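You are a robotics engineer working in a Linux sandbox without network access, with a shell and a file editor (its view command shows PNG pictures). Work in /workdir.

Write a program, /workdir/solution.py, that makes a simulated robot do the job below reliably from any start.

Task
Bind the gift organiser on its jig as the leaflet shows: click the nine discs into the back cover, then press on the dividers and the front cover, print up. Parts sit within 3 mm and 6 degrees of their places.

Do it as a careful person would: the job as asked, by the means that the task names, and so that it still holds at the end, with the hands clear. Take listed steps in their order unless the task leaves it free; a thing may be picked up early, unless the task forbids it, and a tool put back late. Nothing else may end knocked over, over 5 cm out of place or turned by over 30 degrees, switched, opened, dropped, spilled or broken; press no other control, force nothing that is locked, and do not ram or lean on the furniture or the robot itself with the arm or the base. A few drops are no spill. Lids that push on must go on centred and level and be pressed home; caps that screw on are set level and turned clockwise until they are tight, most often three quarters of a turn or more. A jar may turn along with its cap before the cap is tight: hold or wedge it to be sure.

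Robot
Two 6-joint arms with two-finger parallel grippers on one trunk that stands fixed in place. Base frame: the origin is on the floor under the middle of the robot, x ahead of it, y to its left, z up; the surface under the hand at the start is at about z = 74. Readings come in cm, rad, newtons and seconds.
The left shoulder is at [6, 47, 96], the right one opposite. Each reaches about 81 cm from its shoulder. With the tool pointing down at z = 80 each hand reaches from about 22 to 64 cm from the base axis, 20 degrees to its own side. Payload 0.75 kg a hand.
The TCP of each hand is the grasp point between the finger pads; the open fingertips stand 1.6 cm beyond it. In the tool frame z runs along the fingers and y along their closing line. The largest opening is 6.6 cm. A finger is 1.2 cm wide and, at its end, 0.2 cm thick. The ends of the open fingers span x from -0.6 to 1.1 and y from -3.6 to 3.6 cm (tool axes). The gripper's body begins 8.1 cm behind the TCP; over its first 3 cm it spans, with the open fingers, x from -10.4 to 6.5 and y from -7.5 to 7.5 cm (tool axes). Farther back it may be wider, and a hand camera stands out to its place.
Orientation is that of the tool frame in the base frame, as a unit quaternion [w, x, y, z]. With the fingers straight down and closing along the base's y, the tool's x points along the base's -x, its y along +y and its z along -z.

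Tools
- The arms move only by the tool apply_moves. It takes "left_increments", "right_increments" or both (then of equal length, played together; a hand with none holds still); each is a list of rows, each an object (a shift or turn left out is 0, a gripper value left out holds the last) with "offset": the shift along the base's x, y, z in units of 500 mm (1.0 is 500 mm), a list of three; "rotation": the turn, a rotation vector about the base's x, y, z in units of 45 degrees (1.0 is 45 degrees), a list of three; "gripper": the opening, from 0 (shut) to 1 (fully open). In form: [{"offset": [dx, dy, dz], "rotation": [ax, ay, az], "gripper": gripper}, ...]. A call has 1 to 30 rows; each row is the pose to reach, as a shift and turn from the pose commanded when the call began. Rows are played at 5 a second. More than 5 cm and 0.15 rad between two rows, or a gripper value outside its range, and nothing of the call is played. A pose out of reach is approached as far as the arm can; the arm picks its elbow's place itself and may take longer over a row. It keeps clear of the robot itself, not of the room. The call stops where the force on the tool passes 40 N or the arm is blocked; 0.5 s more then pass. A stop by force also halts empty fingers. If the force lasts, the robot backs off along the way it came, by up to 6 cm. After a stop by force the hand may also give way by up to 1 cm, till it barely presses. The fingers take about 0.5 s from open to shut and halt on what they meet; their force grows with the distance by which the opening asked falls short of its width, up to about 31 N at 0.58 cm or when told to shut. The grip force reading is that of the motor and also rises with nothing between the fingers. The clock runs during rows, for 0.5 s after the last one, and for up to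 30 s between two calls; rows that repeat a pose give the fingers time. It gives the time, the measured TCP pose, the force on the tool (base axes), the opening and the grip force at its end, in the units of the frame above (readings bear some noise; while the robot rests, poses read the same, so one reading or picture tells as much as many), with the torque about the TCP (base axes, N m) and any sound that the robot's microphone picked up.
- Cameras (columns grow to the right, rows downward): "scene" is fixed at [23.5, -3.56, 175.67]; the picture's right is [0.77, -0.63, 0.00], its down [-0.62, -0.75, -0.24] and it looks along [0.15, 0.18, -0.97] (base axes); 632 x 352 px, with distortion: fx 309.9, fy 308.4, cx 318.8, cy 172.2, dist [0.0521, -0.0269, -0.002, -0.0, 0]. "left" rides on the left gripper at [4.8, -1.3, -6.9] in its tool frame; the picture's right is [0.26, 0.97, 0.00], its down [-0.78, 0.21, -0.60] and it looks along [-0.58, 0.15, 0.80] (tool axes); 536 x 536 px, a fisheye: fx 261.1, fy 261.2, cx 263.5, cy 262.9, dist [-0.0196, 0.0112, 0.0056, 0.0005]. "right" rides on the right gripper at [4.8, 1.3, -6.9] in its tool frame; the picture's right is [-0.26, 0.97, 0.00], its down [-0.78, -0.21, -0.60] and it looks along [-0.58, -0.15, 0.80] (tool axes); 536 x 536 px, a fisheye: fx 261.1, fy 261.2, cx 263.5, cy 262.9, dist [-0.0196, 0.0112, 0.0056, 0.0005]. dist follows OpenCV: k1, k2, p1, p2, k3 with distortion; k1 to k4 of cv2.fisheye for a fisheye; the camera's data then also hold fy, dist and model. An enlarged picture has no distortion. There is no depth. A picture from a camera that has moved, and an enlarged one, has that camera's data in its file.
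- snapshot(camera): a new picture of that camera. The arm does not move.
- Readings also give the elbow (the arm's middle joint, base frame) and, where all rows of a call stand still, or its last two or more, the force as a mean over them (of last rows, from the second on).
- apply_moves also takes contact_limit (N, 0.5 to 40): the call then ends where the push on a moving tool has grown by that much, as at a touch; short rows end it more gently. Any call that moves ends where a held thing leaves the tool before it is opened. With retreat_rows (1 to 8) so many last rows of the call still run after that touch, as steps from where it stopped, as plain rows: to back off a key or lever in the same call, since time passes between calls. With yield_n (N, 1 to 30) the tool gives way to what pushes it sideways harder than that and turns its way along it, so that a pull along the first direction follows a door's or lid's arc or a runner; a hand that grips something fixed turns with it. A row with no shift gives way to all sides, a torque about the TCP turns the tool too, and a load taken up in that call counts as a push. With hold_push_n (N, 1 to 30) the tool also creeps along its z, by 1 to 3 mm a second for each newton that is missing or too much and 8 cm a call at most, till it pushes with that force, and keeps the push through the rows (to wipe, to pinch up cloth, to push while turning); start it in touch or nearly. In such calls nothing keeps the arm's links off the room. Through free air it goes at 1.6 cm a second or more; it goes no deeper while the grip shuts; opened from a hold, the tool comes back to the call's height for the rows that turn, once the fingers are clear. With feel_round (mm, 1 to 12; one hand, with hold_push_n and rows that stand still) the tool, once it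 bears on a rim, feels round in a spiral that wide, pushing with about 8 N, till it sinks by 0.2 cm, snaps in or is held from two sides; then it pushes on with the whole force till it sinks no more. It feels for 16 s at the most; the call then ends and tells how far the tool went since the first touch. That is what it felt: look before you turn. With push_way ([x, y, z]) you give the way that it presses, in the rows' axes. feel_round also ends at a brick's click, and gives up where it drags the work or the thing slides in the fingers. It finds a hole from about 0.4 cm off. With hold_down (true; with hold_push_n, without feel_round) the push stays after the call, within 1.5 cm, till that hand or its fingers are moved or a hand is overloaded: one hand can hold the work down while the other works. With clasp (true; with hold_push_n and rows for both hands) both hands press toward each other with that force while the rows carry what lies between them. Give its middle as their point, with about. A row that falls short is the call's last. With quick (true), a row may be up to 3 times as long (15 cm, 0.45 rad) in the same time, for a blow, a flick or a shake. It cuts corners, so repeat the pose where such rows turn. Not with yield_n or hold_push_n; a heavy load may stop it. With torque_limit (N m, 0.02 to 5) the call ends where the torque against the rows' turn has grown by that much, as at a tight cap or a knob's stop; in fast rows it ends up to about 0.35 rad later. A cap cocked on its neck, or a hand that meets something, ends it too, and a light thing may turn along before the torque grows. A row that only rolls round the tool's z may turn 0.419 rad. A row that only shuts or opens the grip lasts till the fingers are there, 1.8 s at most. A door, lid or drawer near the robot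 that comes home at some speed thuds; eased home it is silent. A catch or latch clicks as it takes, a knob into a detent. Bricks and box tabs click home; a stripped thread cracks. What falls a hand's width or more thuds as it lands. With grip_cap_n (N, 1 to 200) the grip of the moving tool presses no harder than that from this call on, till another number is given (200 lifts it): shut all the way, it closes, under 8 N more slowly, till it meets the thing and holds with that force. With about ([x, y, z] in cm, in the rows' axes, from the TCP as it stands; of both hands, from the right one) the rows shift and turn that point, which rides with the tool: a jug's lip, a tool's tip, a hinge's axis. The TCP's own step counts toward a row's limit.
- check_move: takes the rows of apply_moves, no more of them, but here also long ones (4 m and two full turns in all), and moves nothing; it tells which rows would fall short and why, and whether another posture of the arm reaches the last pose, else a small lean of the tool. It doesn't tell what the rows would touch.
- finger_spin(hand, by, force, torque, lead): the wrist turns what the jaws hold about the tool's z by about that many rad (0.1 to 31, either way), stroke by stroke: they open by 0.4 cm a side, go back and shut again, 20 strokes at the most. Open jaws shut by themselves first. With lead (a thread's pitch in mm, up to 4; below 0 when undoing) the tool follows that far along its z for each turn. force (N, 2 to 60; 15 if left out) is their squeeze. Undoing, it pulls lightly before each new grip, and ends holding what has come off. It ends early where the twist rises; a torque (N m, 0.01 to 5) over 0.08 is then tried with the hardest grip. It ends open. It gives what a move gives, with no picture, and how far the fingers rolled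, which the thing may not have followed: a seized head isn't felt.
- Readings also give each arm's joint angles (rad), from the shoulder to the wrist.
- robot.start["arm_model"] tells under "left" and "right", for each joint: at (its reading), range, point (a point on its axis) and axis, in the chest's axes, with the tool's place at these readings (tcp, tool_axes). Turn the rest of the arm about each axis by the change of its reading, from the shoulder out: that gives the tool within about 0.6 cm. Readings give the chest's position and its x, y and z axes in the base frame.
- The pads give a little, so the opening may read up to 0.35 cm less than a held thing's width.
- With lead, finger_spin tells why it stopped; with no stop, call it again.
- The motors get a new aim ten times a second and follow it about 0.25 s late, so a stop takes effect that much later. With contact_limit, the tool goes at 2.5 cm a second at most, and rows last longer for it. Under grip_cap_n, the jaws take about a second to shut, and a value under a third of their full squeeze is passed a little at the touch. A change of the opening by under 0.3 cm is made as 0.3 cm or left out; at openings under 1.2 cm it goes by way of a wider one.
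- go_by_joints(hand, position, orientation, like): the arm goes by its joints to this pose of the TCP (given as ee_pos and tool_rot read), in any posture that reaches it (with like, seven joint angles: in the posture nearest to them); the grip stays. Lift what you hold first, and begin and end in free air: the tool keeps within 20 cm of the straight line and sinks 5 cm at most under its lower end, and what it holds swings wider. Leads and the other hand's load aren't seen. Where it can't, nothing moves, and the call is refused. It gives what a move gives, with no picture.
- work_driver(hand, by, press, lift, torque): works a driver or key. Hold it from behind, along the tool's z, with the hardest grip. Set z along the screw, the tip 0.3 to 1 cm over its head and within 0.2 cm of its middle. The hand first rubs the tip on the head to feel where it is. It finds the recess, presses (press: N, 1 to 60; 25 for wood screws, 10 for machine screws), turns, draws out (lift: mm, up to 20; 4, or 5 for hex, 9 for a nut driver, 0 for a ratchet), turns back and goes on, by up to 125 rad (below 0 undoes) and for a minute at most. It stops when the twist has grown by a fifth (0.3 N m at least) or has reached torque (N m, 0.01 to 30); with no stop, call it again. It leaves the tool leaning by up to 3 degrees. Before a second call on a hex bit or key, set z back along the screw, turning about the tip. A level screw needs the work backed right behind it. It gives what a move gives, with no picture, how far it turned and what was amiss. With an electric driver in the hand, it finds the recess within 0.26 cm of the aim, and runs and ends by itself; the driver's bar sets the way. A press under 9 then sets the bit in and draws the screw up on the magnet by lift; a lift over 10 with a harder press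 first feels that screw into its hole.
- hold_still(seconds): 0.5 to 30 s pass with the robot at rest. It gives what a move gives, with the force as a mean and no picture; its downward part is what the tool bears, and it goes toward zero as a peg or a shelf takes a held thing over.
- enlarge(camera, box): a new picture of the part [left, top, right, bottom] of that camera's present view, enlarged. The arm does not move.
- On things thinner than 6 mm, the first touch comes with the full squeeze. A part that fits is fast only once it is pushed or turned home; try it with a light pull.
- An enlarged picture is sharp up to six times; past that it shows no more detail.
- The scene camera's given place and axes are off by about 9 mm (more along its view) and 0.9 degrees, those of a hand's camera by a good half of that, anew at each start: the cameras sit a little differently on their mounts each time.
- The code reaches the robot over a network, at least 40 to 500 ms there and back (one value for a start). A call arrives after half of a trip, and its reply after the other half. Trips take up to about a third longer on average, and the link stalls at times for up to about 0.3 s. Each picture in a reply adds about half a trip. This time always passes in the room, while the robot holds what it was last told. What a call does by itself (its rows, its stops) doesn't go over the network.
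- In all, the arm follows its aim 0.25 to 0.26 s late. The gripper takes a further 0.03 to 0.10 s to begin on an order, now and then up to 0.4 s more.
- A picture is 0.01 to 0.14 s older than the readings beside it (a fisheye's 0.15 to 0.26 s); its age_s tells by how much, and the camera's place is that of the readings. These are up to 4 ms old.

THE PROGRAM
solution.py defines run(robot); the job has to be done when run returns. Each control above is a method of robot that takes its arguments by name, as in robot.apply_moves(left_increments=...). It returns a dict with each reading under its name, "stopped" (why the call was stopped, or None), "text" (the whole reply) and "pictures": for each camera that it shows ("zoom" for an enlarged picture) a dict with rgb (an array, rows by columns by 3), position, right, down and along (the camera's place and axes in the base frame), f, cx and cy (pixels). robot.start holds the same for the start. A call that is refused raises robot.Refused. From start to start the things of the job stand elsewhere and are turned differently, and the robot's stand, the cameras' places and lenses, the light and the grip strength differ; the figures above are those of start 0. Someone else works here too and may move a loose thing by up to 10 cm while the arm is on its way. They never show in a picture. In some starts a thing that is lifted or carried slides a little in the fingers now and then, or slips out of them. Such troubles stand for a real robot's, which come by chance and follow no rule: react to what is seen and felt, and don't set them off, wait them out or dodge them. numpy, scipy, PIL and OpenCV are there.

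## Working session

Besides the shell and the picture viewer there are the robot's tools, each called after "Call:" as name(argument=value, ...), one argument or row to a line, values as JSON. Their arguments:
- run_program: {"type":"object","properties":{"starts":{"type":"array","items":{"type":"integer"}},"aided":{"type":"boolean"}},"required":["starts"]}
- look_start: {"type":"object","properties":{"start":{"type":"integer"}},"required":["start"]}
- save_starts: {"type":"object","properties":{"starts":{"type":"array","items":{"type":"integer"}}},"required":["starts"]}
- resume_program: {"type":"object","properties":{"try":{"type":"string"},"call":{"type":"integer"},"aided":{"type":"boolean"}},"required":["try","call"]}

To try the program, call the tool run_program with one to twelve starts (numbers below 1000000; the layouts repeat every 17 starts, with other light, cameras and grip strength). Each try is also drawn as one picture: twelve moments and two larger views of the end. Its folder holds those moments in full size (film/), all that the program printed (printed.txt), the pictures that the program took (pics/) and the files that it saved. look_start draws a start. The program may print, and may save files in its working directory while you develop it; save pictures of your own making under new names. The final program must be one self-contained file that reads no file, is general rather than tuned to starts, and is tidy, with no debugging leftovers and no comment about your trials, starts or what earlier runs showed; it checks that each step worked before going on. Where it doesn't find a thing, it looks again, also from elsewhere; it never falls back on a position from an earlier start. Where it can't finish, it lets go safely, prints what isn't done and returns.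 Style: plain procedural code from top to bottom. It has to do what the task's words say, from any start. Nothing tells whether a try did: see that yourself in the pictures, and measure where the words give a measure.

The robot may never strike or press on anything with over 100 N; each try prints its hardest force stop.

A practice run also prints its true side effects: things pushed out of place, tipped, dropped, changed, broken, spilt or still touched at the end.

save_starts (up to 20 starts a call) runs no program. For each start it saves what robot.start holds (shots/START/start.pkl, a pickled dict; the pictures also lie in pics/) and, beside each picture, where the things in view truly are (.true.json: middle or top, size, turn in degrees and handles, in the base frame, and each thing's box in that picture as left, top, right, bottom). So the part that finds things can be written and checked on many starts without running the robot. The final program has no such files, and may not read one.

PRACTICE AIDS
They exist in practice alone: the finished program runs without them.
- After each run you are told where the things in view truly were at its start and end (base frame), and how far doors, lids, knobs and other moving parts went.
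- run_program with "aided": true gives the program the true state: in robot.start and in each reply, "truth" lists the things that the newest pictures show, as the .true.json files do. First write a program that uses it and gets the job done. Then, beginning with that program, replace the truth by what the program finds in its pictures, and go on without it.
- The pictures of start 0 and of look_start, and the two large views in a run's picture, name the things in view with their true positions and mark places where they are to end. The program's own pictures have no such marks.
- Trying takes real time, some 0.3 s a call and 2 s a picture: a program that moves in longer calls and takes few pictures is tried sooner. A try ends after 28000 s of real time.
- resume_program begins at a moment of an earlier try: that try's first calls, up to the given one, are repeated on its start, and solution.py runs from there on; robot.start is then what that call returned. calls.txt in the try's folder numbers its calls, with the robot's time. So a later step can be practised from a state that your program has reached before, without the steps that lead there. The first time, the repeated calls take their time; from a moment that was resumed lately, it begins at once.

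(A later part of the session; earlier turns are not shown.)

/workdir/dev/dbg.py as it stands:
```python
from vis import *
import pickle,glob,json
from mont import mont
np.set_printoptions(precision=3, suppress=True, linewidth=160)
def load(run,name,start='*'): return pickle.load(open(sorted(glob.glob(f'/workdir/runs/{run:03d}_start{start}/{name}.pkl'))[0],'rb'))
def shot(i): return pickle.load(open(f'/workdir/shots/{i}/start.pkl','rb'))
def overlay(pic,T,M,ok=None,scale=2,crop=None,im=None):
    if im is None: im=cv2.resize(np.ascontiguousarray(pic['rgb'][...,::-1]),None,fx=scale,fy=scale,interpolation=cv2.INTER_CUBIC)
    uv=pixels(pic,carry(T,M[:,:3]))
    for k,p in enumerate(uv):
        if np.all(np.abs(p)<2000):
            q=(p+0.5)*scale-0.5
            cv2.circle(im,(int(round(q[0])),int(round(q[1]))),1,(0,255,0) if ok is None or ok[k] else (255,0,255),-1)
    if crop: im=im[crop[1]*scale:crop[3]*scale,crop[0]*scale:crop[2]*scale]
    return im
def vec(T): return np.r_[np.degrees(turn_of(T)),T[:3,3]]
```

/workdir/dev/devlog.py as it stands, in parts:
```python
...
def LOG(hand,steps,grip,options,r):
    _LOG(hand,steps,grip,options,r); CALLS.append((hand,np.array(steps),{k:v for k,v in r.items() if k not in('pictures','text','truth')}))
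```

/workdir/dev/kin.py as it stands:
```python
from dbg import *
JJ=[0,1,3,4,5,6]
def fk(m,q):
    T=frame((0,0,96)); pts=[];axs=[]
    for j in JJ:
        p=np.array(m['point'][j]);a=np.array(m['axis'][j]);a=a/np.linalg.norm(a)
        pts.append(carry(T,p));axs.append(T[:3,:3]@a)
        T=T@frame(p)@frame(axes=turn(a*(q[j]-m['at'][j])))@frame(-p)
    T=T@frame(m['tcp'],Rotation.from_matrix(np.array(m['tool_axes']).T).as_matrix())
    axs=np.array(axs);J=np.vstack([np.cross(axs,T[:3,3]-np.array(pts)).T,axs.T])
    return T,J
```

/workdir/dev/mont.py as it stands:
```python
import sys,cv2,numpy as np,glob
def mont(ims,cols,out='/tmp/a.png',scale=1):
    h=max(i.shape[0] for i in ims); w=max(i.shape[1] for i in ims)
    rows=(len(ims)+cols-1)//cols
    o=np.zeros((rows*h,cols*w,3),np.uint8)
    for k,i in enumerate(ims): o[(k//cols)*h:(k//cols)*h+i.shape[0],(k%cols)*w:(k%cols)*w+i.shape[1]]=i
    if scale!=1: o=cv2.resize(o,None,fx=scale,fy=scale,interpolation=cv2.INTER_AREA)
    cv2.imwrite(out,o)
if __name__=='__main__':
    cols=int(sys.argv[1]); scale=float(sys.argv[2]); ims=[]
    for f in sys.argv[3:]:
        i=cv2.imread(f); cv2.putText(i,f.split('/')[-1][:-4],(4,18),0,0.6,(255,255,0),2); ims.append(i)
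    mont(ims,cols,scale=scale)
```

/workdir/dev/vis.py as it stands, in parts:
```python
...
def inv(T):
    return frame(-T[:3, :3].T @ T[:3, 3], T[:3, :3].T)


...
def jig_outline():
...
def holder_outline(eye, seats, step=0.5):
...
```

View /workdir/start0/pics/000_scene.png

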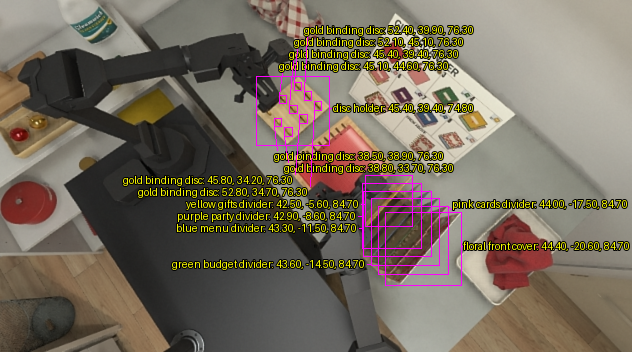

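```bash
cd /workdir; ls runs/008_start8 runs/008_start8/pics runs/008_start8/film; cat dev/e3.py; cat dev/an2.py; cat runs/008_start8/log.txt | head -150
```

```text
runs/008_start8:
calls.txt
film
film.png
held0.pkl
held1.pkl
held2.pkl
hold0.pkl
hold1.pkl
hold2.pkl
log.txt
pics
printed.txt
solution.py

runs/008_start8/film:
00_0s.png
01_14s.png
02_31s.png
03_41s.png
04_52s.png
05_70s.png
06_81s.png
07_97s.png
08_110s.png
09_123s.png
10_147s.png
11_160s.png

runs/008_start8/pics:
000_left.json
000_left.png
000_right.json
000_right.png
000_scene.json
000_scene.png
001_left.json
001_left.png
005_left.json
005_left.png
007_left.json
007_left.png
030_left.json
030_left.png
031_zoom.json
031_zoom.png
046_left.json
046_left.png
048_zoom.json
048_zoom.png
054_left.json
054_left.png
079_left.json
079_left.png
081_zoom.json
081_zoom.png
098_left.json
098_left.png
099_zoom.json
099_zoom.png
105_left.json
105_left.png
121_left.json
121_left.png
122_zoom.json
122_zoom.png
139_left.json
139_left.png
140_zoom.json
140_zoom.png
145_left.json
145_left.png
146_zoom.json
146_zoom.png
def run(robot):
    begin(robot); rng=np.random.default_rng(0)
    shift('right',gap(tool('right'),frame([32,-38,108],DOWN)))
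    h='left';R=rz(-90)@DOWN
    for p in ([33,18,86],[48,19,86]):
        shift(h,gap(tool(h),frame(p,R)),rest=2)
        x=np.zeros(6)
        for i in range(70):
            if i%10==0: amp=rng.choice([1,1.5,2.5])*np.array([4,15,11,6,9,8])*1e-3
            y=rng.uniform(-1,1,6)*amp if i%3 else x
            shift(h,jacobian(h)@(y-x),rest=1); x=y
    save('calls',(CALLS,robot.start['arm_model']))
from kin import *
from scipy.optimize import least_squares
for st in (8,3):
    L,am=load(9,'calls',st); m=am['left']; L=[l for l in L if l[0]=='left']
    for seg in (L[:71],L[71:]):
        Q=[];A=[];Tc=None
        for h,steps,r in seg:
            q=np.array(r['left_joint angles']); T,J=fk(m,q); Tm=tool_frame(r,h)
            # refine q with the tcp reading
            e=np.r_[Tm[:3,3]-T[:3,3]]; W=np.vstack([J[:3]/0.025,np.eye(6)/0.0005]); dq=np.linalg.lstsq(W,np.r_[e/0.025,np.zeros(6)],rcond=None)[0]
            Q.append(q[JJ]+dq); A.append(np.linalg.solve(J,steps[-1]))
        Q=np.array(Q)*1e3; A=np.array(A)*1e3; A[0]=0; Cm=np.cumsum(A,0)
        print('start',st,Tm[:3,3])
        for j in range(6):
            def sim(x):
                d,b,k=x; q=Q[:-1,j]-Q[0,j]; lag=Cm[1:,j]+b-q
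                mv=np.sign(lag)*np.maximum(np.abs(lag)-d,0); mv=mv+k*(lag-mv)
                return q+mv-(Q[1:,j]-Q[0,j])
            s=min((least_squares(sim,[d0,0,0.05]) for d0 in (2,6,15)),key=lambda s:s.cost)
            lag=Cm[:,j]+s.x[1]-(Q[:,j]-Q[0,j])
            print(' ',j,'d,b,creep',s.x.round(2),'rms',s.fun.std().round(2),'lag range',np.percentile(lag,[2,10,90,98]).round(1))
        if st==8 and seg[0] is L[0]:
            for i in range(1,45): print(i,' '.join('%6.1f %6.1f |'%(Cm[i,j],Q[i,j]-Q[0,j]) for j in range(6)))
mount [ 0.07  0.   -0.09  0.39 -0.    0.42] 1.0
3.7 r [ -3.09 -37.22  10.75] 12   p [ 32.79 -38.   109.23] F [10.7, 3.8, 5.2] w 6.61 0.0 
7.9 l [  3.07 -21.72 -20.89] 17   p [39.22 17.48 87.08] F [-8.6, 9.1, 1.9] w 6.61 0.0 
jig [ 0.    0.    0.   39.51 18.32 76.7 ] 0.8741935483870967 skew [ 0.67 -1.03  3.15]
10.6 l [-6.7  10.94 -3.02] 6 g2.2  p [32.58 27.94 83.85] F [8.1, -6.6, -2.8] w 2.17 0.1 
holder [ 0.72  0.24  4.43 39.37 34.27 75.76] 0.4856609096903796 0.6156156156156156
12.4 l [ 0.03  0.78 -4.42] 2   p [32.87 28.63 80.44] F [2.3, -2.5, 4.6] w 2.17 0.1 
13.7 l [ 0.2  -0.94  0.4 ] 2   p [32.74 28.1  80.44] F [-8.2, 6.6, 1.2] w 2.17 0.1 
14.9 l [0.22 0.69 0.53] 2   p [32.82 28.68 80.25] F [7.9, -6.9, -4.8] w 2.17 0.0 
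16.1 l [-0.14 -0.72 -0.39] 2   p [32.83 28.09 80.64] F [-5.2, 4.4, 2.3] w 2.17 0.2 
17.4 l [-0.25  0.96 -0.66] 2   p [32.88 28.61 80.29] F [2.9, -2.1, 3.8] w 2.17 0.0 
18.6 l [ 0.58 -1.13  1.47] 2   p [32.89 28.12 80.6 ] F [-2.0, 2.1, -6.9] w 2.17 0.0 
19.8 l [-0.31  0.93 -0.61] 2   p [32.74 28.62 80.14] F [8.0, -6.6, -3.5] w 2.17 0.1 
21.7 l [ 0.23 -0.86 -2.48] 5   p [32.95 28.1  78.32] F [-6.0, 6.1, 4.0] w 2.17 0.0 
22.9 l [-1.    1.35 -0.49] 2   p [32.37 28.72 78.06] F [1.3, -2.4, 3.6] w 2.17 0.0 
24.1 l [ 1.89 -1.52  1.43] 2   p [33.19 28.09 78.23] F [-1.4, 0.2, -5.0] w 2.17 0.1 
25.4 l [-1.56  0.92 -0.4 ] 2   p [32.52 28.68 78.24] F [6.8, -3.8, -6.4] w 2.17 0.0 
26.6 l [ 1.05 -0.69 -0.57] 2   p [33.22 28.01 78.29] F [-7.6, 4.5, 4.2] w 2.17 0.0 
27.8 l [-1.16  0.73  0.48] 2   p [32.35 28.73 77.99] F [9.0, -4.4, -7.6] w 2.17 0.0 
29.2 l [ 1.62 -1.04  0.58] 2   p [33.41 27.93 78.44] F [-2.2, 1.5, -5.2] w 2.17 0.0 
30.6 l [0. 0. 0.] 2 g0.0  p [33.58 27.83 78.47] F [1.6, -1.5, 0.1] w 0.55 32.7 
32.2 l [-0.16  0.25  5.03] 4   p [33.44 27.98 83.13] F [-1.8, 0.2, -8.2] w 0.55 33.2 
33.9 l [-4.57 -9.84 -0.63] 4   p [29.24 18.24 83.49] F [-6.4, 8.0, -0.5] w 0.55 33.3 
35.0 l [-0.07  0.44 -3.09] 1   p [29.31 18.2  80.75] F [1.7, -2.2, 5.0] w 0.55 33.0 
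jig [ 0.    0.    0.   39.55 18.2  76.72] 0.7548387096774194 skew [-0.02 -0.89  3.17]
37.2 l [ 0.43 -0.57  0.13] 2   p [29.52 18.1  80.58] F [-5.6, 9.7, 1.5] w 0.55 33.0 
38.5 l [-0.24 -0.17 -0.16] 2   p [29.28 17.83 80.45] F [-8.6, 7.9, 2.0] w 0.55 33.3 
39.7 l [0.43 0.59 0.62] 2   p [29.64 18.22 80.36] F [7.2, -8.8, -2.2] w 0.55 33.0 
41.0 l [-0.82 -0.2   0.09] 2   p [29.14 18.2  80.37] F [7.5, -6.9, -6.6] w 0.55 33.1 
42.2 l [ 1.18 -0.97  0.48] 2   p [29.85 17.68 80.57] F [-1.3, 2.5, -5.0] w 0.55 32.7 
43.5 l [-1.39  1.23 -0.6 ] 2   p [28.91 18.31 80.37] F [5.9, -7.7, -5.3] w 0.55 33.2 
44.7 l [ 1.14 -0.78 -0.56] 2   p [29.75 17.86 80.49] F [-6.1, 6.9, 3.9] w 0.55 33.2 
at [126.93 126.41   0.82  -9.8   -0.34   3.77]
46.4 l [ 0.   0.  -0.4] 4   p [29.85 17.75 80.35] F [-5.7, 7.6, 7.0] w 0.55 32.7 
at [126.77 126.25   1.    -9.7   -0.45   3.63]
48.0 l [ 0.   0.  -0.4] 4   p [29.99 17.74 80.36] F [-5.1, 9.9, 18.0] w 0.55 32.9 
at [126.69 126.17   1.01  -9.56  -0.46   3.64]
49.7 l [ 0.   0.  -0.4] 4   p [30.18 17.73 80.35] F [-5.0, 10.6, 25.9] w 0.55 32.9 
at [126.28 125.93   1.2   -9.37  -0.47   3.63]
51.3 l [ 0.   0.  -0.4] 4   p [30.33 17.68 80.33] F [-4.8, 11.1, 27.9] w 0.55 32.7 
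at [126.04 125.69   1.39  -9.22  -0.52   3.61]
jig [ 0.    0.    0.   39.6  18.19 76.74] 0.8 skew [ 0.41 -0.98  3.2 ]
   T gold binding disc [32.7, 38.4, 76.3] -84.0 10 [74.7, 77.9]
   T gold binding disc [33.3, 33.2, 76.3] -84.0 10 [74.7, 77.9]
   T gold binding disc [30.3, 17.9, 78.2] -90.0 2 [76.6, 79.8]
   T gold binding disc [39.7, 39.2, 76.3] -84.0 10 [74.7, 77.9]
   T gold binding disc [40.2, 34.0, 76.3] -84.0 10 [74.7, 77.9]
   T gold binding disc [40.8, 28.8, 76.3] -84.0 10 [74.7, 77.9]
   T gold binding disc [46.7, 40.0, 76.3] -83.0 12 [74.5, 78.1]
   T gold binding disc [47.2, 34.7, 76.3] -84.0 10 [74.7, 77.9]
   T gold binding disc [47.7, 29.6, 76.3] -84.0 10 [74.7, 77.9]
53.3 l [ 0.36 -0.43  1.66] 1   p [30.35 17.67 80.34] F [-4.6, 9.2, -0.8] w 0.55 32.8 
54.7 l [0. 0. 0.] 2 g1.5  p [30.21 17.49 80.36] F [-1.6, 5.0, 1.5] w 1.54 0.1 
56.4 l [ 0.05 -0.05  5.05] 4   p [30.23 17.49 84.33] F [0.1, 1.0, -7.5] w 1.54 0.0 
58.7 l [ 9.41 12.01 -1.45] 7 g2.2  p [39.51 29.04 84.13] F [-9.9, 4.8, 0.9] w 2.23 0.1 
holder [ 0.91  1.2   5.52 40.36 34.47 76.01] 0.26954465276062517 0.35973597359735976
60.5 l [ 1.81  0.09 -3.52] 2   p [41.2  29.06 80.69] F [-9.7, 4.2, 3.4] w 2.23 0.0 
61.7 l [-1.47  0.46 -0.56] 2   p [40.38 29.35 80.27] F [2.6, -2.0, 2.1] w 2.23 0.0 
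63.0 l [ 1.99 -1.1   1.85] 2   p [41.42 28.82 80.74] F [-2.2, 1.7, -3.6] w 2.23 0.0 
64.2 l [-1.53  0.98 -0.6 ] 2   p [40.35 29.39 80.43] F [9.8, -6.3, -5.9] w 2.23 0.0 
65.4 l [ 1.22 -0.73 -0.54] 2   p [41.46 28.91 80.81] F [-8.5, 5.6, 3.0] w 2.23 0.1 
66.7 l [-1.57  0.88 -0.65] 2   p [40.6  29.31 80.47] F [1.2, -2.2, 3.0] w 2.23 0.0 
67.9 l [ 0.97 -0.66  1.2 ] 2   p [40.93 29.03 80.42] F [7.2, -4.1, -3.3] w 2.23 0.0 
70.0 l [-0.43  0.45 -3.22] 6   p [40.83 29.19 78.43] F [2.5, -1.6, 4.7] w 2.23 0.0 
71.2 l [ 0.52 -0.46  0.44] 2   p [41.02 29.04 78.51] F [-10.1, 5.7, 1.4] w 2.23 0.0 
72.4 l [-0.05  0.21  0.63] 2   p [40.88 29.23 78.3 ] F [8.8, -6.2, -3.4] w 2.23 0.2 
73.9 l [0. 0. 0.] 2 g0.0  p [40.86 29.24 78.31] F [7.4, -3.8, 0.1] w 0.55 33.4 
75.5 l [ 0.52 -0.14  5.49] 4   p [41.13 29.2  83.26] F [-1.8, -0.1, -7.2] w 0.55 32.8 
77.3 l [ -9.84 -11.35  -0.26] 5   p [32.03 18.14 83.73] F [4.0, -3.9, -2.6] w 0.55 32.9 
78.6 l [-0.49  0.05 -3.97] 2   p [31.85 17.74 80.87] F [2.1, -1.3, 5.1] w 0.55 33.3 
79.9 l [0.47 0.54 1.22] 2   p [31.82 18.29 80.77] F [5.7, -7.2, -5.3] w 0.55 32.8 
81.1 l [ 0.14 -0.69  0.14] 2   p [31.97 17.9  80.78] F [6.4, -7.1, -4.2] w 0.55 32.9 
82.4 l [-0.15  0.57  0.13] 2   p [31.76 18.19 80.9 ] F [6.1, -7.6, -6.3] w 0.55 33.2 
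83.6 l [ 0.61 -0.8  -0.67] 2   p [32.32 17.79 81.05] F [-5.9, 7.6, 1.5] w 0.55 32.6 
84.8 l [-1.35  1.07 -0.62] 2   p [31.5  18.33 80.77] F [3.0, -1.4, 2.4] w 0.55 33.0 
86.1 l [ 1.55 -0.95  0.61] 2   p [32.29 17.7  81.14] F [-7.3, 6.8, 3.3] w 0.55 32.8 
jig [ 0.    0.    0.   39.58 18.2  76.74] 0.8032258064516129 skew [ 0.5  -0.96  3.2 ]
89.1 l [-0.95  0.89 -1.19] 5   p [31.95 18.18 80.28] F [-0.1, -1.5, 3.9] w 0.55 32.8 
90.3 l [ 0.69 -0.97  1.79] 2   p [32.23 17.89 80.64] F [-0.8, 3.0, -6.1] w 0.55 33.0 
91.5 l [-0.42  0.64 -0.68] 2   p [31.92 18.19 80.17] F [7.2, -8.9, -4.3] w 0.55 32.8 
92.8 l [ 0.4  -0.63  0.74] 2   p [32.1  18.11 80.62] F [0.0, 0.8, -7.1] w 0.55 33.2 
94.1 l [-0.84  0.55 -1.83] 2   p [31.76 18.03 80.33] F [2.5, -2.3, 4.0] w 0.55 32.9 
95.3 l [ 1.01 -0.06  0.58] 2   p [32.5  18.02 80.66] F [-7.3, 8.4, 1.6] w 0.55 32.8 
96.5 l [-0.85 -0.25  0.48] 2   p [31.76 18.1  80.19] F [8.9, -8.4, -4.5] w 0.55 33.1 
at [127.62 126.62  -0.71  -7.82  -0.1    3.45]
98.2 l [ 0.   0.  -0.4] 4   p [31.78 17.96 80.18] F [4.7, -4.4, -1.1] w 0.55 33.4 
at [127.57 126.03  -0.5   -7.8   -0.24   3.44]
99.8 l [ 0.   0.  -0.4] 4   p [31.86 17.77 80.19] F [3.3, -1.8, 2.5] w 0.55 32.9 
at [127.26 125.53  -0.66  -7.72  -0.43   3.45]
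101.5 l [ 0.   0.  -0.4] 4   p [31.94 17.62 80.13] F [-0.1, -0.5, 5.8] w 0.55 33.3 
at [126.86 125.12  -0.45  -7.64  -0.58   3.39]
103.1 l [ 0.   0.  -0.4] 4   p [31.94 17.61 80.12] F [-2.1, 3.3, 14.5] w 0.55 32.4 
at [126.86 125.12  -0.45  -7.64  -0.59   3.38]
104.7 l [ 0.   0.  -0.4] 4   p [31.95 17.58 80.1 ] F [-4.4, 6.0, 22.9] w 0.55 33.2 
at [126.78 125.04  -0.45  -7.63  -0.62   3.36]
106.4 l [ 0.   0.  -0.4] 4   p [31.99 17.63 79.94] F [-4.3, 7.3, 28.8] w 0.55 33.0 
at [126.69 125.13  -0.62  -7.59  -0.57   3.2 ]
jig [ 0.    0.    0.   39.58 18.18 76.71] 0.7935483870967742 skew [ 0.36 -0.95  3.21]
   T gold binding disc [32.7, 38.2, 76.3] -84.0 2 [74.7, 77.9]
   T gold binding disc [33.2, 33.1, 76.3] -85.0 0 [74.7, 77.9]
   T gold binding disc [26.8, 55.1, 75.6] -83.0 90 [74.0, 77.2]
   T gold binding disc [39.6, 39.1, 76.3] -84.0 0 [74.7, 77.9]
   T gold binding disc [40.1, 34.0, 76.3] -87.0 0 [74.7, 77.9]
   T gold binding disc [31.9, 17.1, 78.0] -91.0 4 [76.3, 79.7]
   T gold binding disc [46.6, 39.8, 76.3] -84.0 1 [74.7, 77.9]
   T gold binding disc [47.1, 34.6, 76.3] -85.0 1 [74.7, 77.9]
   T gold binding disc [47.6, 29.5, 76.3] -86.0 0 [74.7, 77.9]
108.4 l [ 0.67 -0.76  1.94] 1   p [31.97 17.66 79.93] F [-10.3, 12.3, 0.4] w 0.55 33.0 
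109.9 l [0. 0. 0.] 2 g1.5  p [32.14 17.39 80.06] F [-2.7, 3.8, 0.3] w 1.54 0.0 
111.5 l [-0.05  0.28  5.05] 4   p [32.03 17.55 84.3 ] F [-1.2, -0.2, -7.7] w 1.54 0.0 
113.9 l [15.93 12.75 -2.  ] 8 g2.2  p [48.   29.72 83.68] F [-12.8, 4.3, 0.2] w 2.26 0.1 
holder [ 0.81  0.24  5.83 40.16 34.2  75.78] 0.2984070129172825 0.41403508771929826
115.8 l [-0.84 -0.35 -3.86] 2   p [47.65 29.53 80.28] F [3.2, -0.8, 4.1] w 2.26 0.1 
117.4 l [ 0.09  0.18 -2.1 ] 4   p [47.68 29.57 78.05] F [3.3, -2.5, 4.2] w 2.26 0.0 
118.8 l [0. 0. 0.] 2 g0.0  p [47.62 29.59 77.91] F [1.3, -1.1, 7.4] w 0.55 32.3 
120.8 l [ 0.96 -0.41  6.77] 5   p [47.9  29.54 82.61] F [-2.3, 0.6, -7.0] w 0.55 33.0 
122.9 l [-13.9  -11.58   0.37] 6   p [34.53 18.15 83.75] F [9.0, -8.9, -3.7] w 0.55 32.9 
124.1 l [-0.2   0.25 -4.03] 2   p [34.34 17.86 81.1 ] F [-0.4, -0.4, 3.8] w 0.55 33.0 
125.4 l [ 0.89 -0.29  0.33] 2   p [34.82 17.85 81.11] F [-8.7, 6.6, 2.3] w 0.55 33.0 
126.6 l [-1.32  0.94 -0.67] 2   p [34.15 18.39 80.77] F [0.4, -1.1, 3.5] w 0.55 32.7 
127.9 l [ 1.45 -1.62  1.84] 2   p [34.82 17.7  81.01] F [-1.0, 1.9, -4.3] w 0.55 32.6 
129.2 l [-1.08  1.32 -0.57] 2   p [34.19 18.36 80.71] F [7.0, -7.7, -5.8] w 0.55 32.8 
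130.4 l [ 1.09 -1.27  0.7 ] 2   p [34.96 17.65 81.11] F [-0.3, 2.0, -5.5] w 0.55 32.7 
131.7 l [-1.22  1.37 -0.68] 2   p [34.16 18.4  80.73] F [7.0, -8.8, -5.2] w 0.55 32.8 
jig [ 0.    0.    0.   39.53 18.16 76.71] 0.7129032258064516 skew [ 0.59 -1.03  3.17]
134.5 l [-0.19 -0.54 -1.5 ] 5   p [34.32 18.06 80.56] F [1.5, 0.0, 4.8] w 0.55 32.6 
135.8 l [ 0.3  -0.42  0.34] 2   p [34.33 17.77 80.54] F [-8.0, 9.2, 1.5] w 0.55 33.1 
137.0 l [0.25 0.64 0.59] 2   p [34.35 18.3  80.2 ] F [7.6, -7.8, -4.5] w 0.55 32.8 
138.3 l [-0.08 -1.02  0.7 ] 2   p [34.06 17.75 80.53] F [-1.2, 1.8, -6.7] w 0.55 32.9 
139.6 l [-0.14  1.32 -1.83] 2   p [34.4 18.2 80.3] F [2.5, -2.6, 4.9] w 0.55 32.8 
140.9 l [-0.13 -0.92  0.6 ] 2   p [34.13 17.81 80.6 ] F [-7.7, 9.2, 1.2] w 0.55 33.8 
142.1 l [ 0.13  0.93 -0.68] 2   p [34.35 18.25 80.17] F [2.7, -3.5, 3.4] w 0.55 32.7 
at [126.94 127.51   0.72  -5.18   0.09   3.46]
143.7 l [ 0.   0.  -0.4] 4   p [34.34 18.32 79.81] F [0.4, -1.1, 4.0] w 0.55 33.2 
at [126.68 127.61   0.73  -5.19   0.16   3.1 ]
145.4 l [ 0.   0.  -0.4] 4   p [34.37 18.32 79.52] F [0.2, -1.6, 3.8] w 0.55 33.1 
at [126.68 127.61   0.55  -5.16   0.16   2.81]
147.0 l [ 0.   0.  -0.4] 4   p [34.42 18.28 79.16] F [-1.7, -1.3, 5.5] w 0.55 32.7 
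at [126.43 127.53   0.55  -5.11   0.12   2.45]
148.6 l [ 0.   0.  -0.4] 4   p [34.44 18.08 78.83] F [0.4, -1.8, 7.9] w 0.55 33.1 
at [126.1  127.37   0.39  -5.09  -0.08   2.12]
150.3 l [ 0.   0.  -0.4] 4   p [34.46 18.04 78.83] F [-1.4, -2.1, 19.5] w 0.55 32.7 heard: snap
at [126.02 127.29   0.39  -5.07  -0.12   2.12]
151.9 l [ 0.   0.  -0.4] 4   p [34.48 17.99 78.84] F [-3.2, 0.2, 24.9] w 0.55 33.1 
at [125.86 127.12   0.23  -5.05  -0.17   2.13]
153.5 l [ 0.   0.  -0.4] 4   p [34.49 17.97 78.84] F [-6.5, 3.9, 32.9] w 0.55 32.9 
at [125.86 127.12   0.23  -5.04  -0.19   2.13]
jig [ 0.    0.    0.   39.59 18.13 76.69] 0.7 skew [ 0.44 -0.91  3.18]
   T gold binding disc [32.4, 38.5, 76.3] -85.0 0 [74.7, 77.9]
   T gold binding disc [32.8, 33.3, 76.3] -86.0 1 [74.7, 77.9]
```

```bash
cd /workdir/dev; cat > t.py <<'E'
from dbg import *
ims=[]
for n in range(3):
    pic,T,seats,ok=load(8,'hold%d'%n)
    M=holder_outline(inv(T)[:3,3],seats)
    ims.append(overlay(pic,T,M,None,2,(60,40,480,460)))
pic,C,J,m=load(8,'held2'); ims.append(overlay(pic,C@J,jig_outline(),None,2,(60,40,480,460)))
mont(ims,2)
E
python3 t.py
```

```text
(no output)
```

View /tmp/a.png

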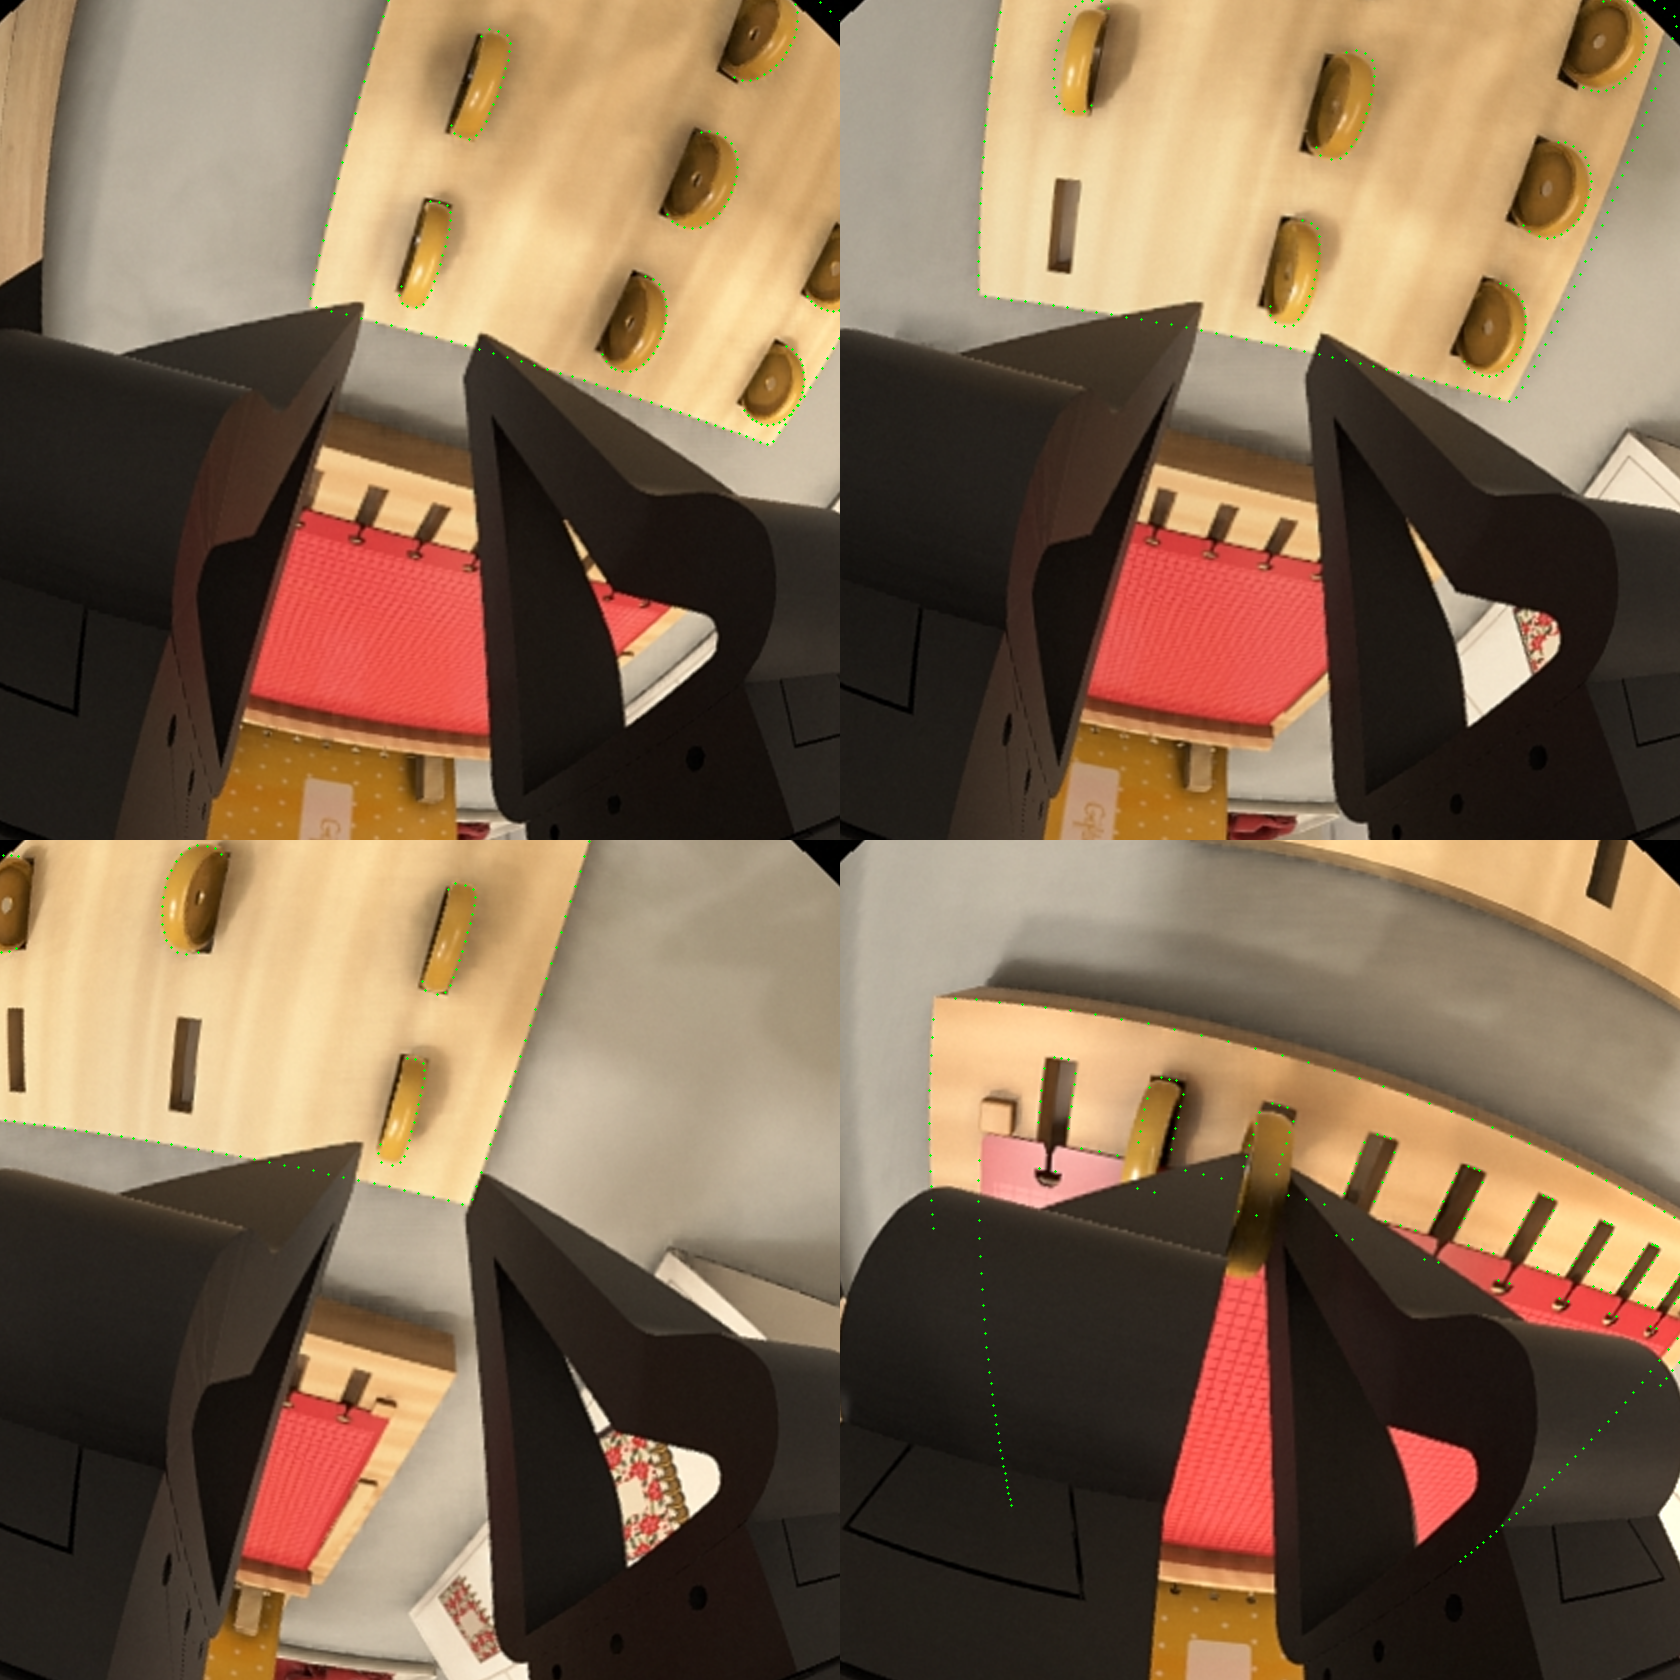

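```bash
cd /workdir/dev; cat > t.py <<'E'
from dbg import *
ims=[]
for n in range(17):
    s=shot(n); im=np.ascontiguousarray(s['pictures']['scene']['rgb'][...,::-1]); cv2.putText(im,str(n),(4,18),0,.6,(255,255,0),2); ims.append(im)
mont(ims,3)
E
python3 t.py; cat ../shots/0/pics/000_scene.true.json | python3 -c "
import json,sys
d=json.load(sys.stdin)
for t in (d if isinstance(d,list) else d['things']): print(t)"
```

```text
{'name': 'gold binding disc', 'centre': [38.1, 44.1, 76.3], 'size': [3.2, 0.7, 3.2], 'yaw': -86.0, 'tilt': 0, 'foot_top_z': [74.7, 77.9]}
{'name': 'gold binding disc', 'centre': [38.5, 38.9, 76.3], 'size': [3.2, 0.7, 3.2], 'yaw': -86.0, 'tilt': 0, 'foot_top_z': [74.7, 77.9], 'box': [274, 118, 281, 126]}
{'name': 'gold binding disc', 'centre': [38.8, 33.7, 76.3], 'size': [3.2, 0.7, 3.2], 'yaw': -86.0, 'tilt': 0, 'foot_top_z': [74.7, 77.9], 'box': [284, 127, 292, 136]}
{'name': 'gold binding disc', 'centre': [45.1, 44.6, 76.3], 'size': [3.2, 0.7, 3.2], 'yaw': -86.0, 'tilt': 0, 'foot_top_z': [74.7, 77.9], 'box': [279, 95, 286, 103]}
{'name': 'gold binding disc', 'centre': [45.4, 39.4, 76.3], 'size': [3.2, 0.7, 3.2], 'yaw': -86.0, 'tilt': 0, 'foot_top_z': [74.7, 77.9], 'box': [289, 105, 297, 113]}
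{'name': 'gold binding disc', 'centre': [45.8, 34.2, 76.3], 'size': [3.2, 0.7, 3.2], 'yaw': -86.0, 'tilt': 0, 'foot_top_z': [74.7, 77.9], 'box': [299, 114, 307, 123]}
{'name': 'gold binding disc', 'centre': [52.1, 45.1, 76.3], 'size': [3.2, 0.7, 3.2], 'yaw': -86.0, 'tilt': 0, 'foot_top_z': [74.7, 77.9], 'box': [294, 82, 301, 90]}
{'name': 'gold binding disc', 'centre': [52.4, 39.9, 76.3], 'size': [3.2, 0.7, 3.2], 'yaw': -86.0, 'tilt': 0, 'foot_top_z': [74.7, 77.9], 'box': [304, 91, 311, 100]}
{'name': 'gold binding disc', 'centre': [52.8, 34.7, 76.3], 'size': [3.2, 0.7, 3.2], 'yaw': -86.0, 'tilt': 0, 'foot_top_z': [74.7, 77.9], 'box': [314, 101, 321, 110]}
{'name': 'green budget divider', 'centre': [43.6, -14.5, 84.7], 'size': [19.0, 23.5, 0.2], 'yaw': 97.0, 'tilt': 91, 'foot_top_z': [75.2, 94.2], 'box': [371, 198, 439, 265]}
{'name': 'yellow gifts divider', 'centre': [42.5, -5.6, 84.7], 'size': [19.0, 23.5, 0.2], 'yaw': 97.0, 'tilt': 91, 'foot_top_z': [75.2, 94.2], 'box': [365, 175, 412, 226]}
{'name': 'pink cards divider', 'centre': [44.0, -17.5, 84.7], 'size': [19.0, 23.5, 0.2], 'yaw': 97.0, 'tilt': 91, 'foot_top_z': [75.2, 94.2], 'box': [378, 206, 448, 274]}
{'name': 'purple party divider', 'centre': [42.9, -8.6, 84.7], 'size': [19.0, 23.5, 0.2], 'yaw': 97.0, 'tilt': 91, 'foot_top_z': [75.2, 94.2], 'box': [362, 183, 421, 248]}
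{'name': 'blue menu divider', 'centre': [43.3, -11.5, 84.7], 'size': [19.0, 23.5, 0.2], 'yaw': 97.0, 'tilt': 91, 'foot_top_z': [75.2, 94.2], 'box': [363, 191, 431, 256]}
{'name': 'floral front cover', 'centre': [44.4, -20.6, 84.7], 'size': [19.0, 24.1, 0.2], 'yaw': -83.0, 'tilt': 90, 'foot_top_z': [75.2, 94.2], 'box': [385, 212, 461, 285]}
{'name': 'disc holder', 'centre': [45.4, 39.4, 74.8], 'size': [16.0, 20.0, 1.6], 'yaw': -86.0, 'tilt': 0, 'foot_top_z': [74.0, 75.6], 'box': [256, 76, 329, 145]}
```

View /tmp/a.png

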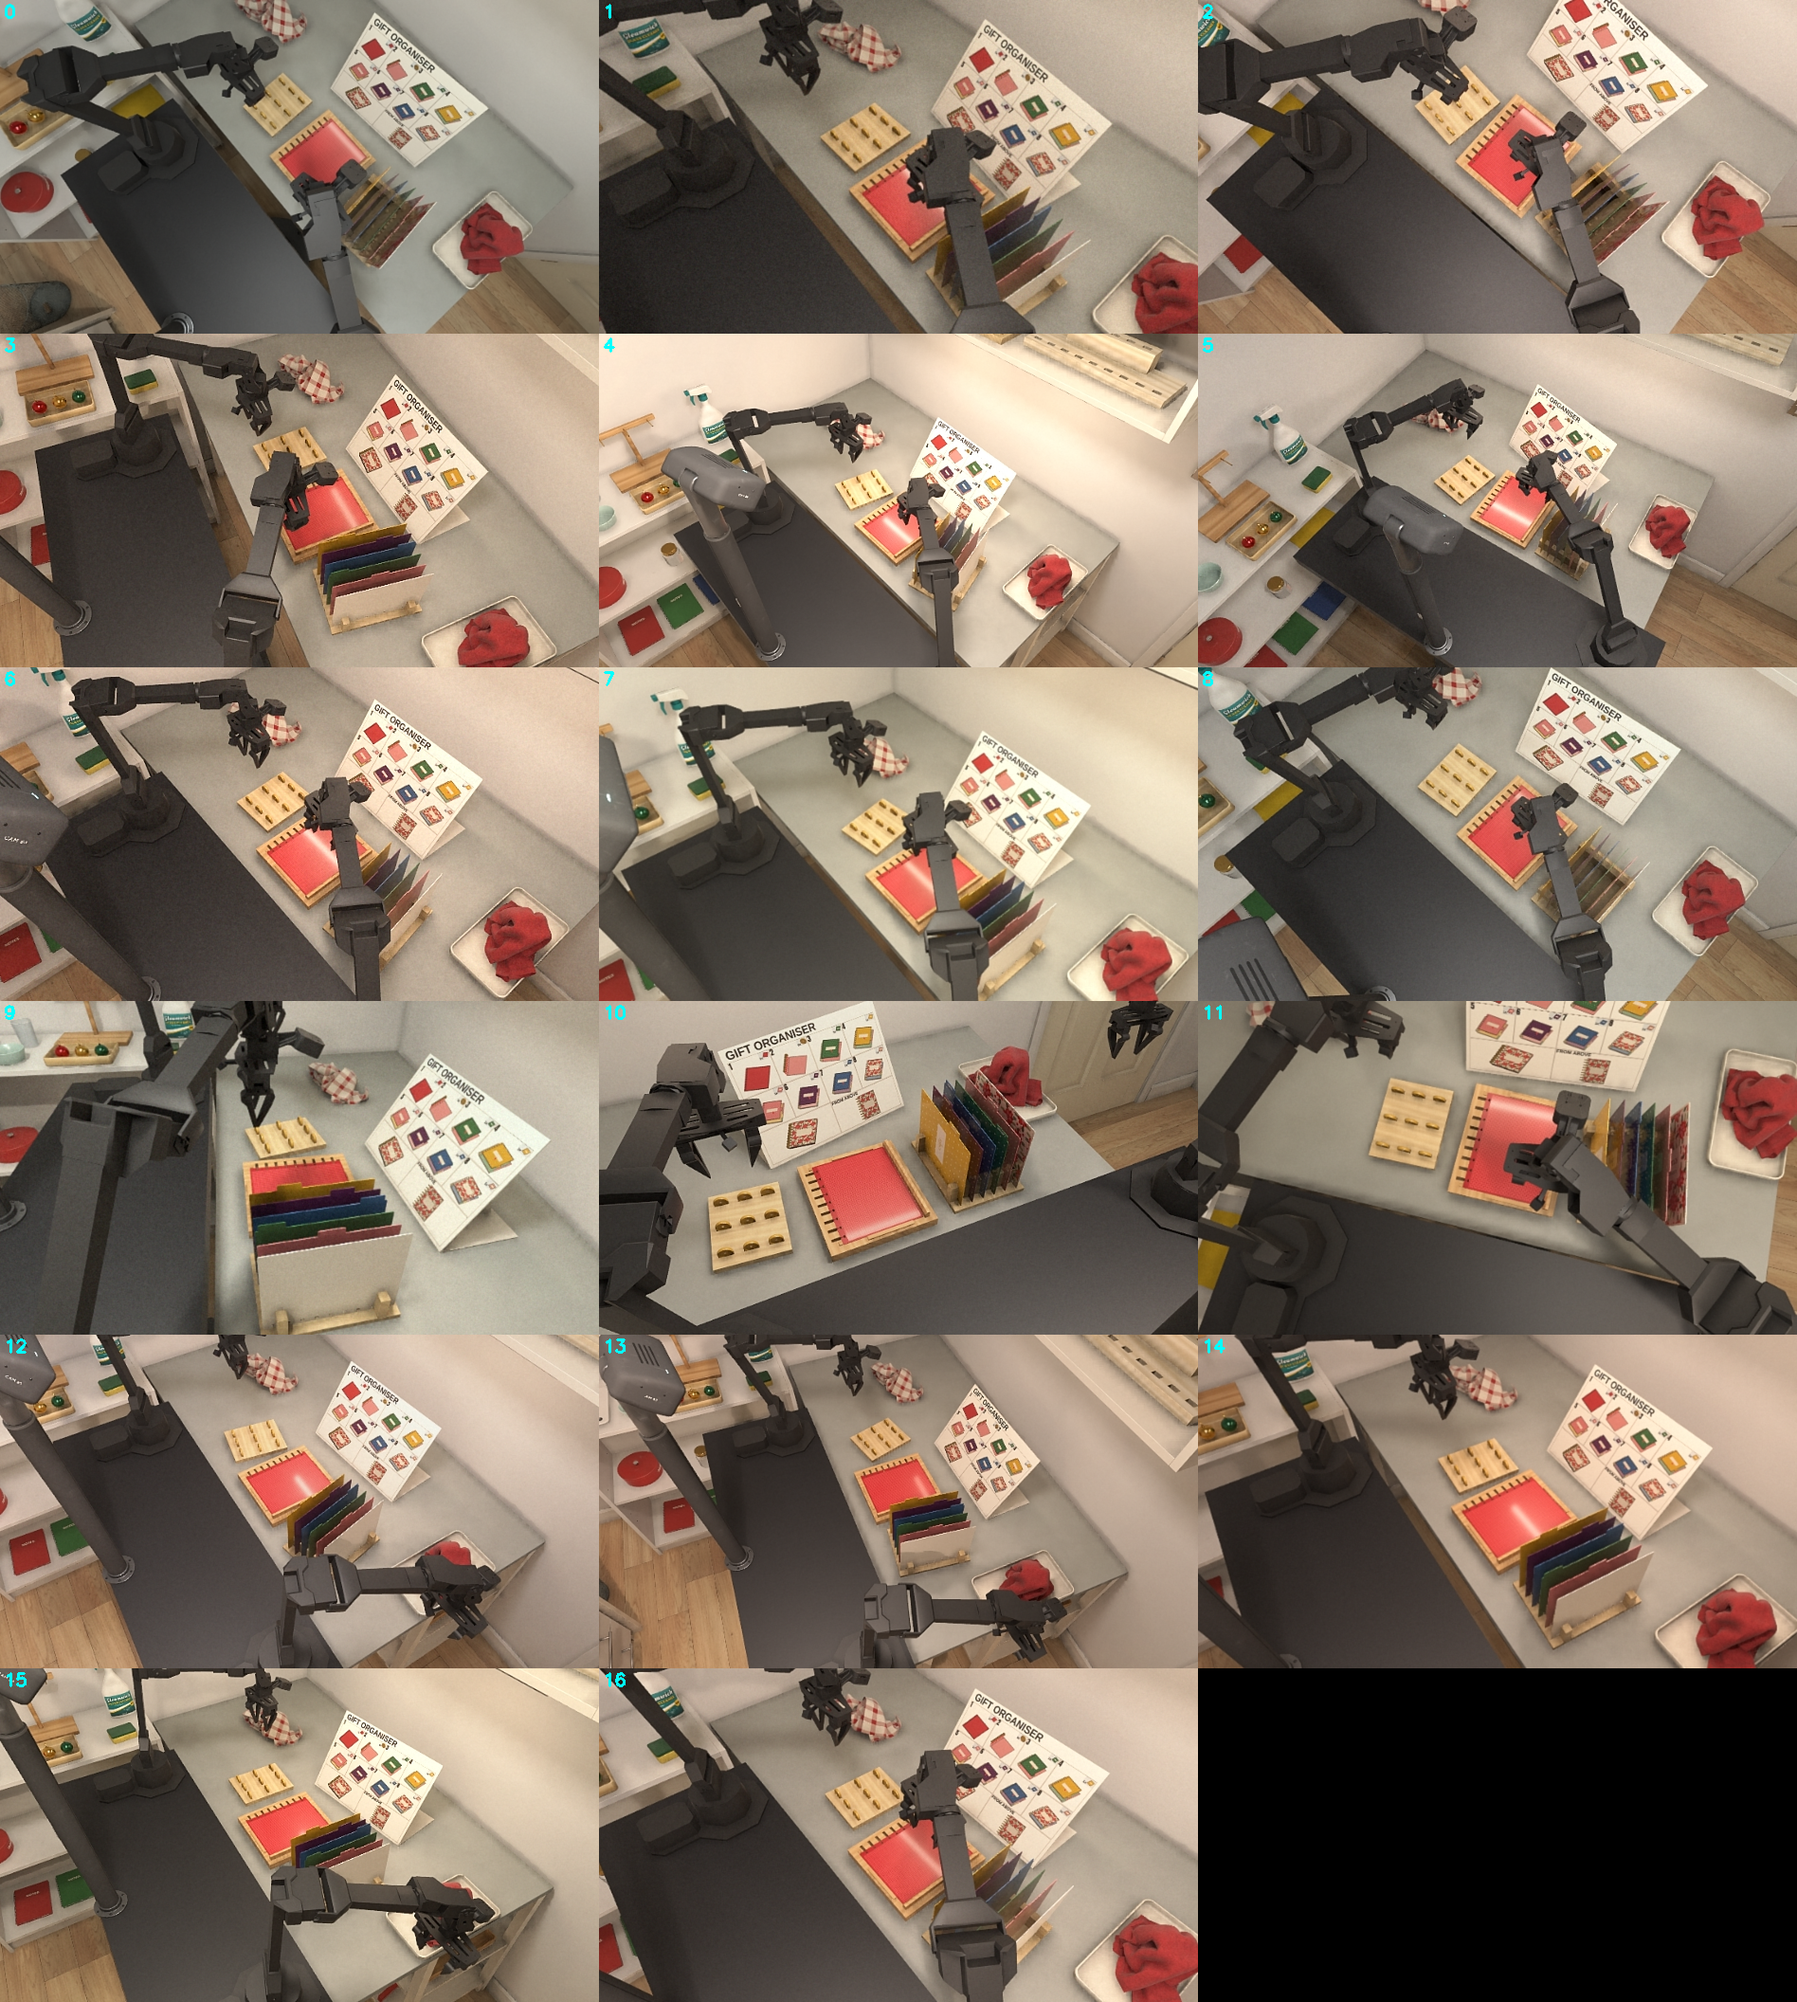

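```bash
cd /workdir/dev; cat > t.py <<'E'
from dbg import *
for n in range(17):
    d={}
    for f in glob.glob(f'../shots/{n}/pics/*.true.json'):
        j=json.load(open(f))
        for t in (j if isinstance(j,list) else j['things']): d[t['name']]=t
    s=shot(n)
    if n==0: print(d.keys())
    print(n,' | '.join('%s %s %s'%(k[:8],d[k]['centre'],d[k].get('yaw')) for k in d if any(w in k for w in('leaf','back','holder','sorter','jig','yellow'))), s['left_ee_pos'],s['right_ee_pos'])
print([d[k] for k in d if 'leaf' in k or 'sorter' in k])
E
python3 t.py
```

```text
dict_keys(['gold binding disc', 'green budget divider', 'yellow gifts divider', 'pink cards divider', 'purple party divider', 'blue menu divider', 'floral front cover', 'disc holder'])
0 yellow g [42.5, -5.6, 84.7] 97.0 | disc hol [45.4, 39.4, 74.8] -86.0 [34.87, 36.22, 101.6] [29.03, -0.67, 105.19]
1 yellow g [43.9, -6.2, 84.7] 83.0 | sheet so [42.9, -13.8, 77.1] -97.0 [29.1, 34.87, 108.32] [35.35, -1.31, 97.75]
2 yellow g [40.5, -10.8, 84.7] 81.0 | red chec [39.4, 7.8, 76.7] -90.0 [32.38, 26.51, 109.82] [35.39, 0.08, 97.69]
3 yellow g [51.8, -11.9, 84.7] 81.0 | disc hol [50.6, 34.7, 74.8] -87.0 [37.38, 25.7, 102.87] [34.9, -5.9, 102.93]
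4 yellow g [41.2, -6.9, 84.7] 104.0 | sheet so [43.1, -14.3, 77.1] -76.0 [37.21, 34.83, 103.47] [35.24, -2.87, 97.84]
5 yellow g [39.1, -10.9, 84.7] 86.0 | red chec [39.4, 7.8, 76.7] -90.0 [36.55, 29.4, 110.32] [35.25, -2.79, 97.82]
6 yellow g [37.8, -11.5, 84.7] 97.0 | red chec [39.4, 7.8, 76.7] -90.0 [34.55, 30.14, 103.55] [35.37, -0.74, 97.76]
7 yellow g [42.4, -11.4, 84.7] 90.0 | red chec [44.4, 7.8, 76.7] -90.0 [37.54, 32.43, 103.98] [35.38, -1.92, 101.23]
8 yellow g [39.4, -10.9, 84.7] 90.0 | red chec [39.4, 7.8, 76.7] -90.0 [36.49, 38.66, 108.11] [35.36, -0.98, 97.74]
9 yellow g [38.2, -10.8, 84.7] 92.0 | red chec [39.4, 7.8, 76.7] -90.0 [36.17, 34.62, 106.75] [28.98, -1.41, 104.55]
10 yellow g [39.2, -6.6, 84.7] 89.0 | disc hol [42.0, 39.6, 74.8] -95.0 [33.27, 38.16, 103.37] [40.66, -57.23, 96.84]
11 yellow g [38.6, -10.5, 84.7] 97.0 | disc hol [39.9, 33.4, 74.8] -89.0 [45.12, 35.95, 104.33] [29.02, -0.5, 104.75]
12 yellow g [37.3, -12.0, 84.7] 102.0 [34.49, 32.21, 110.07] [39.33, -61.13, 98.65]
13 yellow g [40.5, -6.6, 84.7] 82.0 | disc hol [42.3, 39.6, 74.8] -75.0 [32.51, 40.78, 104.94] [40.75, -57.09, 96.75]
14 yellow g [44.7, -6.4, 84.7] 85.0 | disc hol [46.3, 37.0, 74.8] -94.0 [32.74, 29.91, 108.51] [39.92, -59.43, 96.54]
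15 yellow g [41.8, -11.8, 84.7] 87.0 | disc hol [41.5, 34.4, 74.8] -91.0 [44.03, 33.84, 101.55] [39.27, -61.02, 96.38]
16 yellow g [38.9, -11.1, 84.7] 92.0 | red chec [39.4, 7.8, 76.7] -90.0 [33.2, 34.07, 103.53] [35.37, 0.55, 97.69]
[]
```

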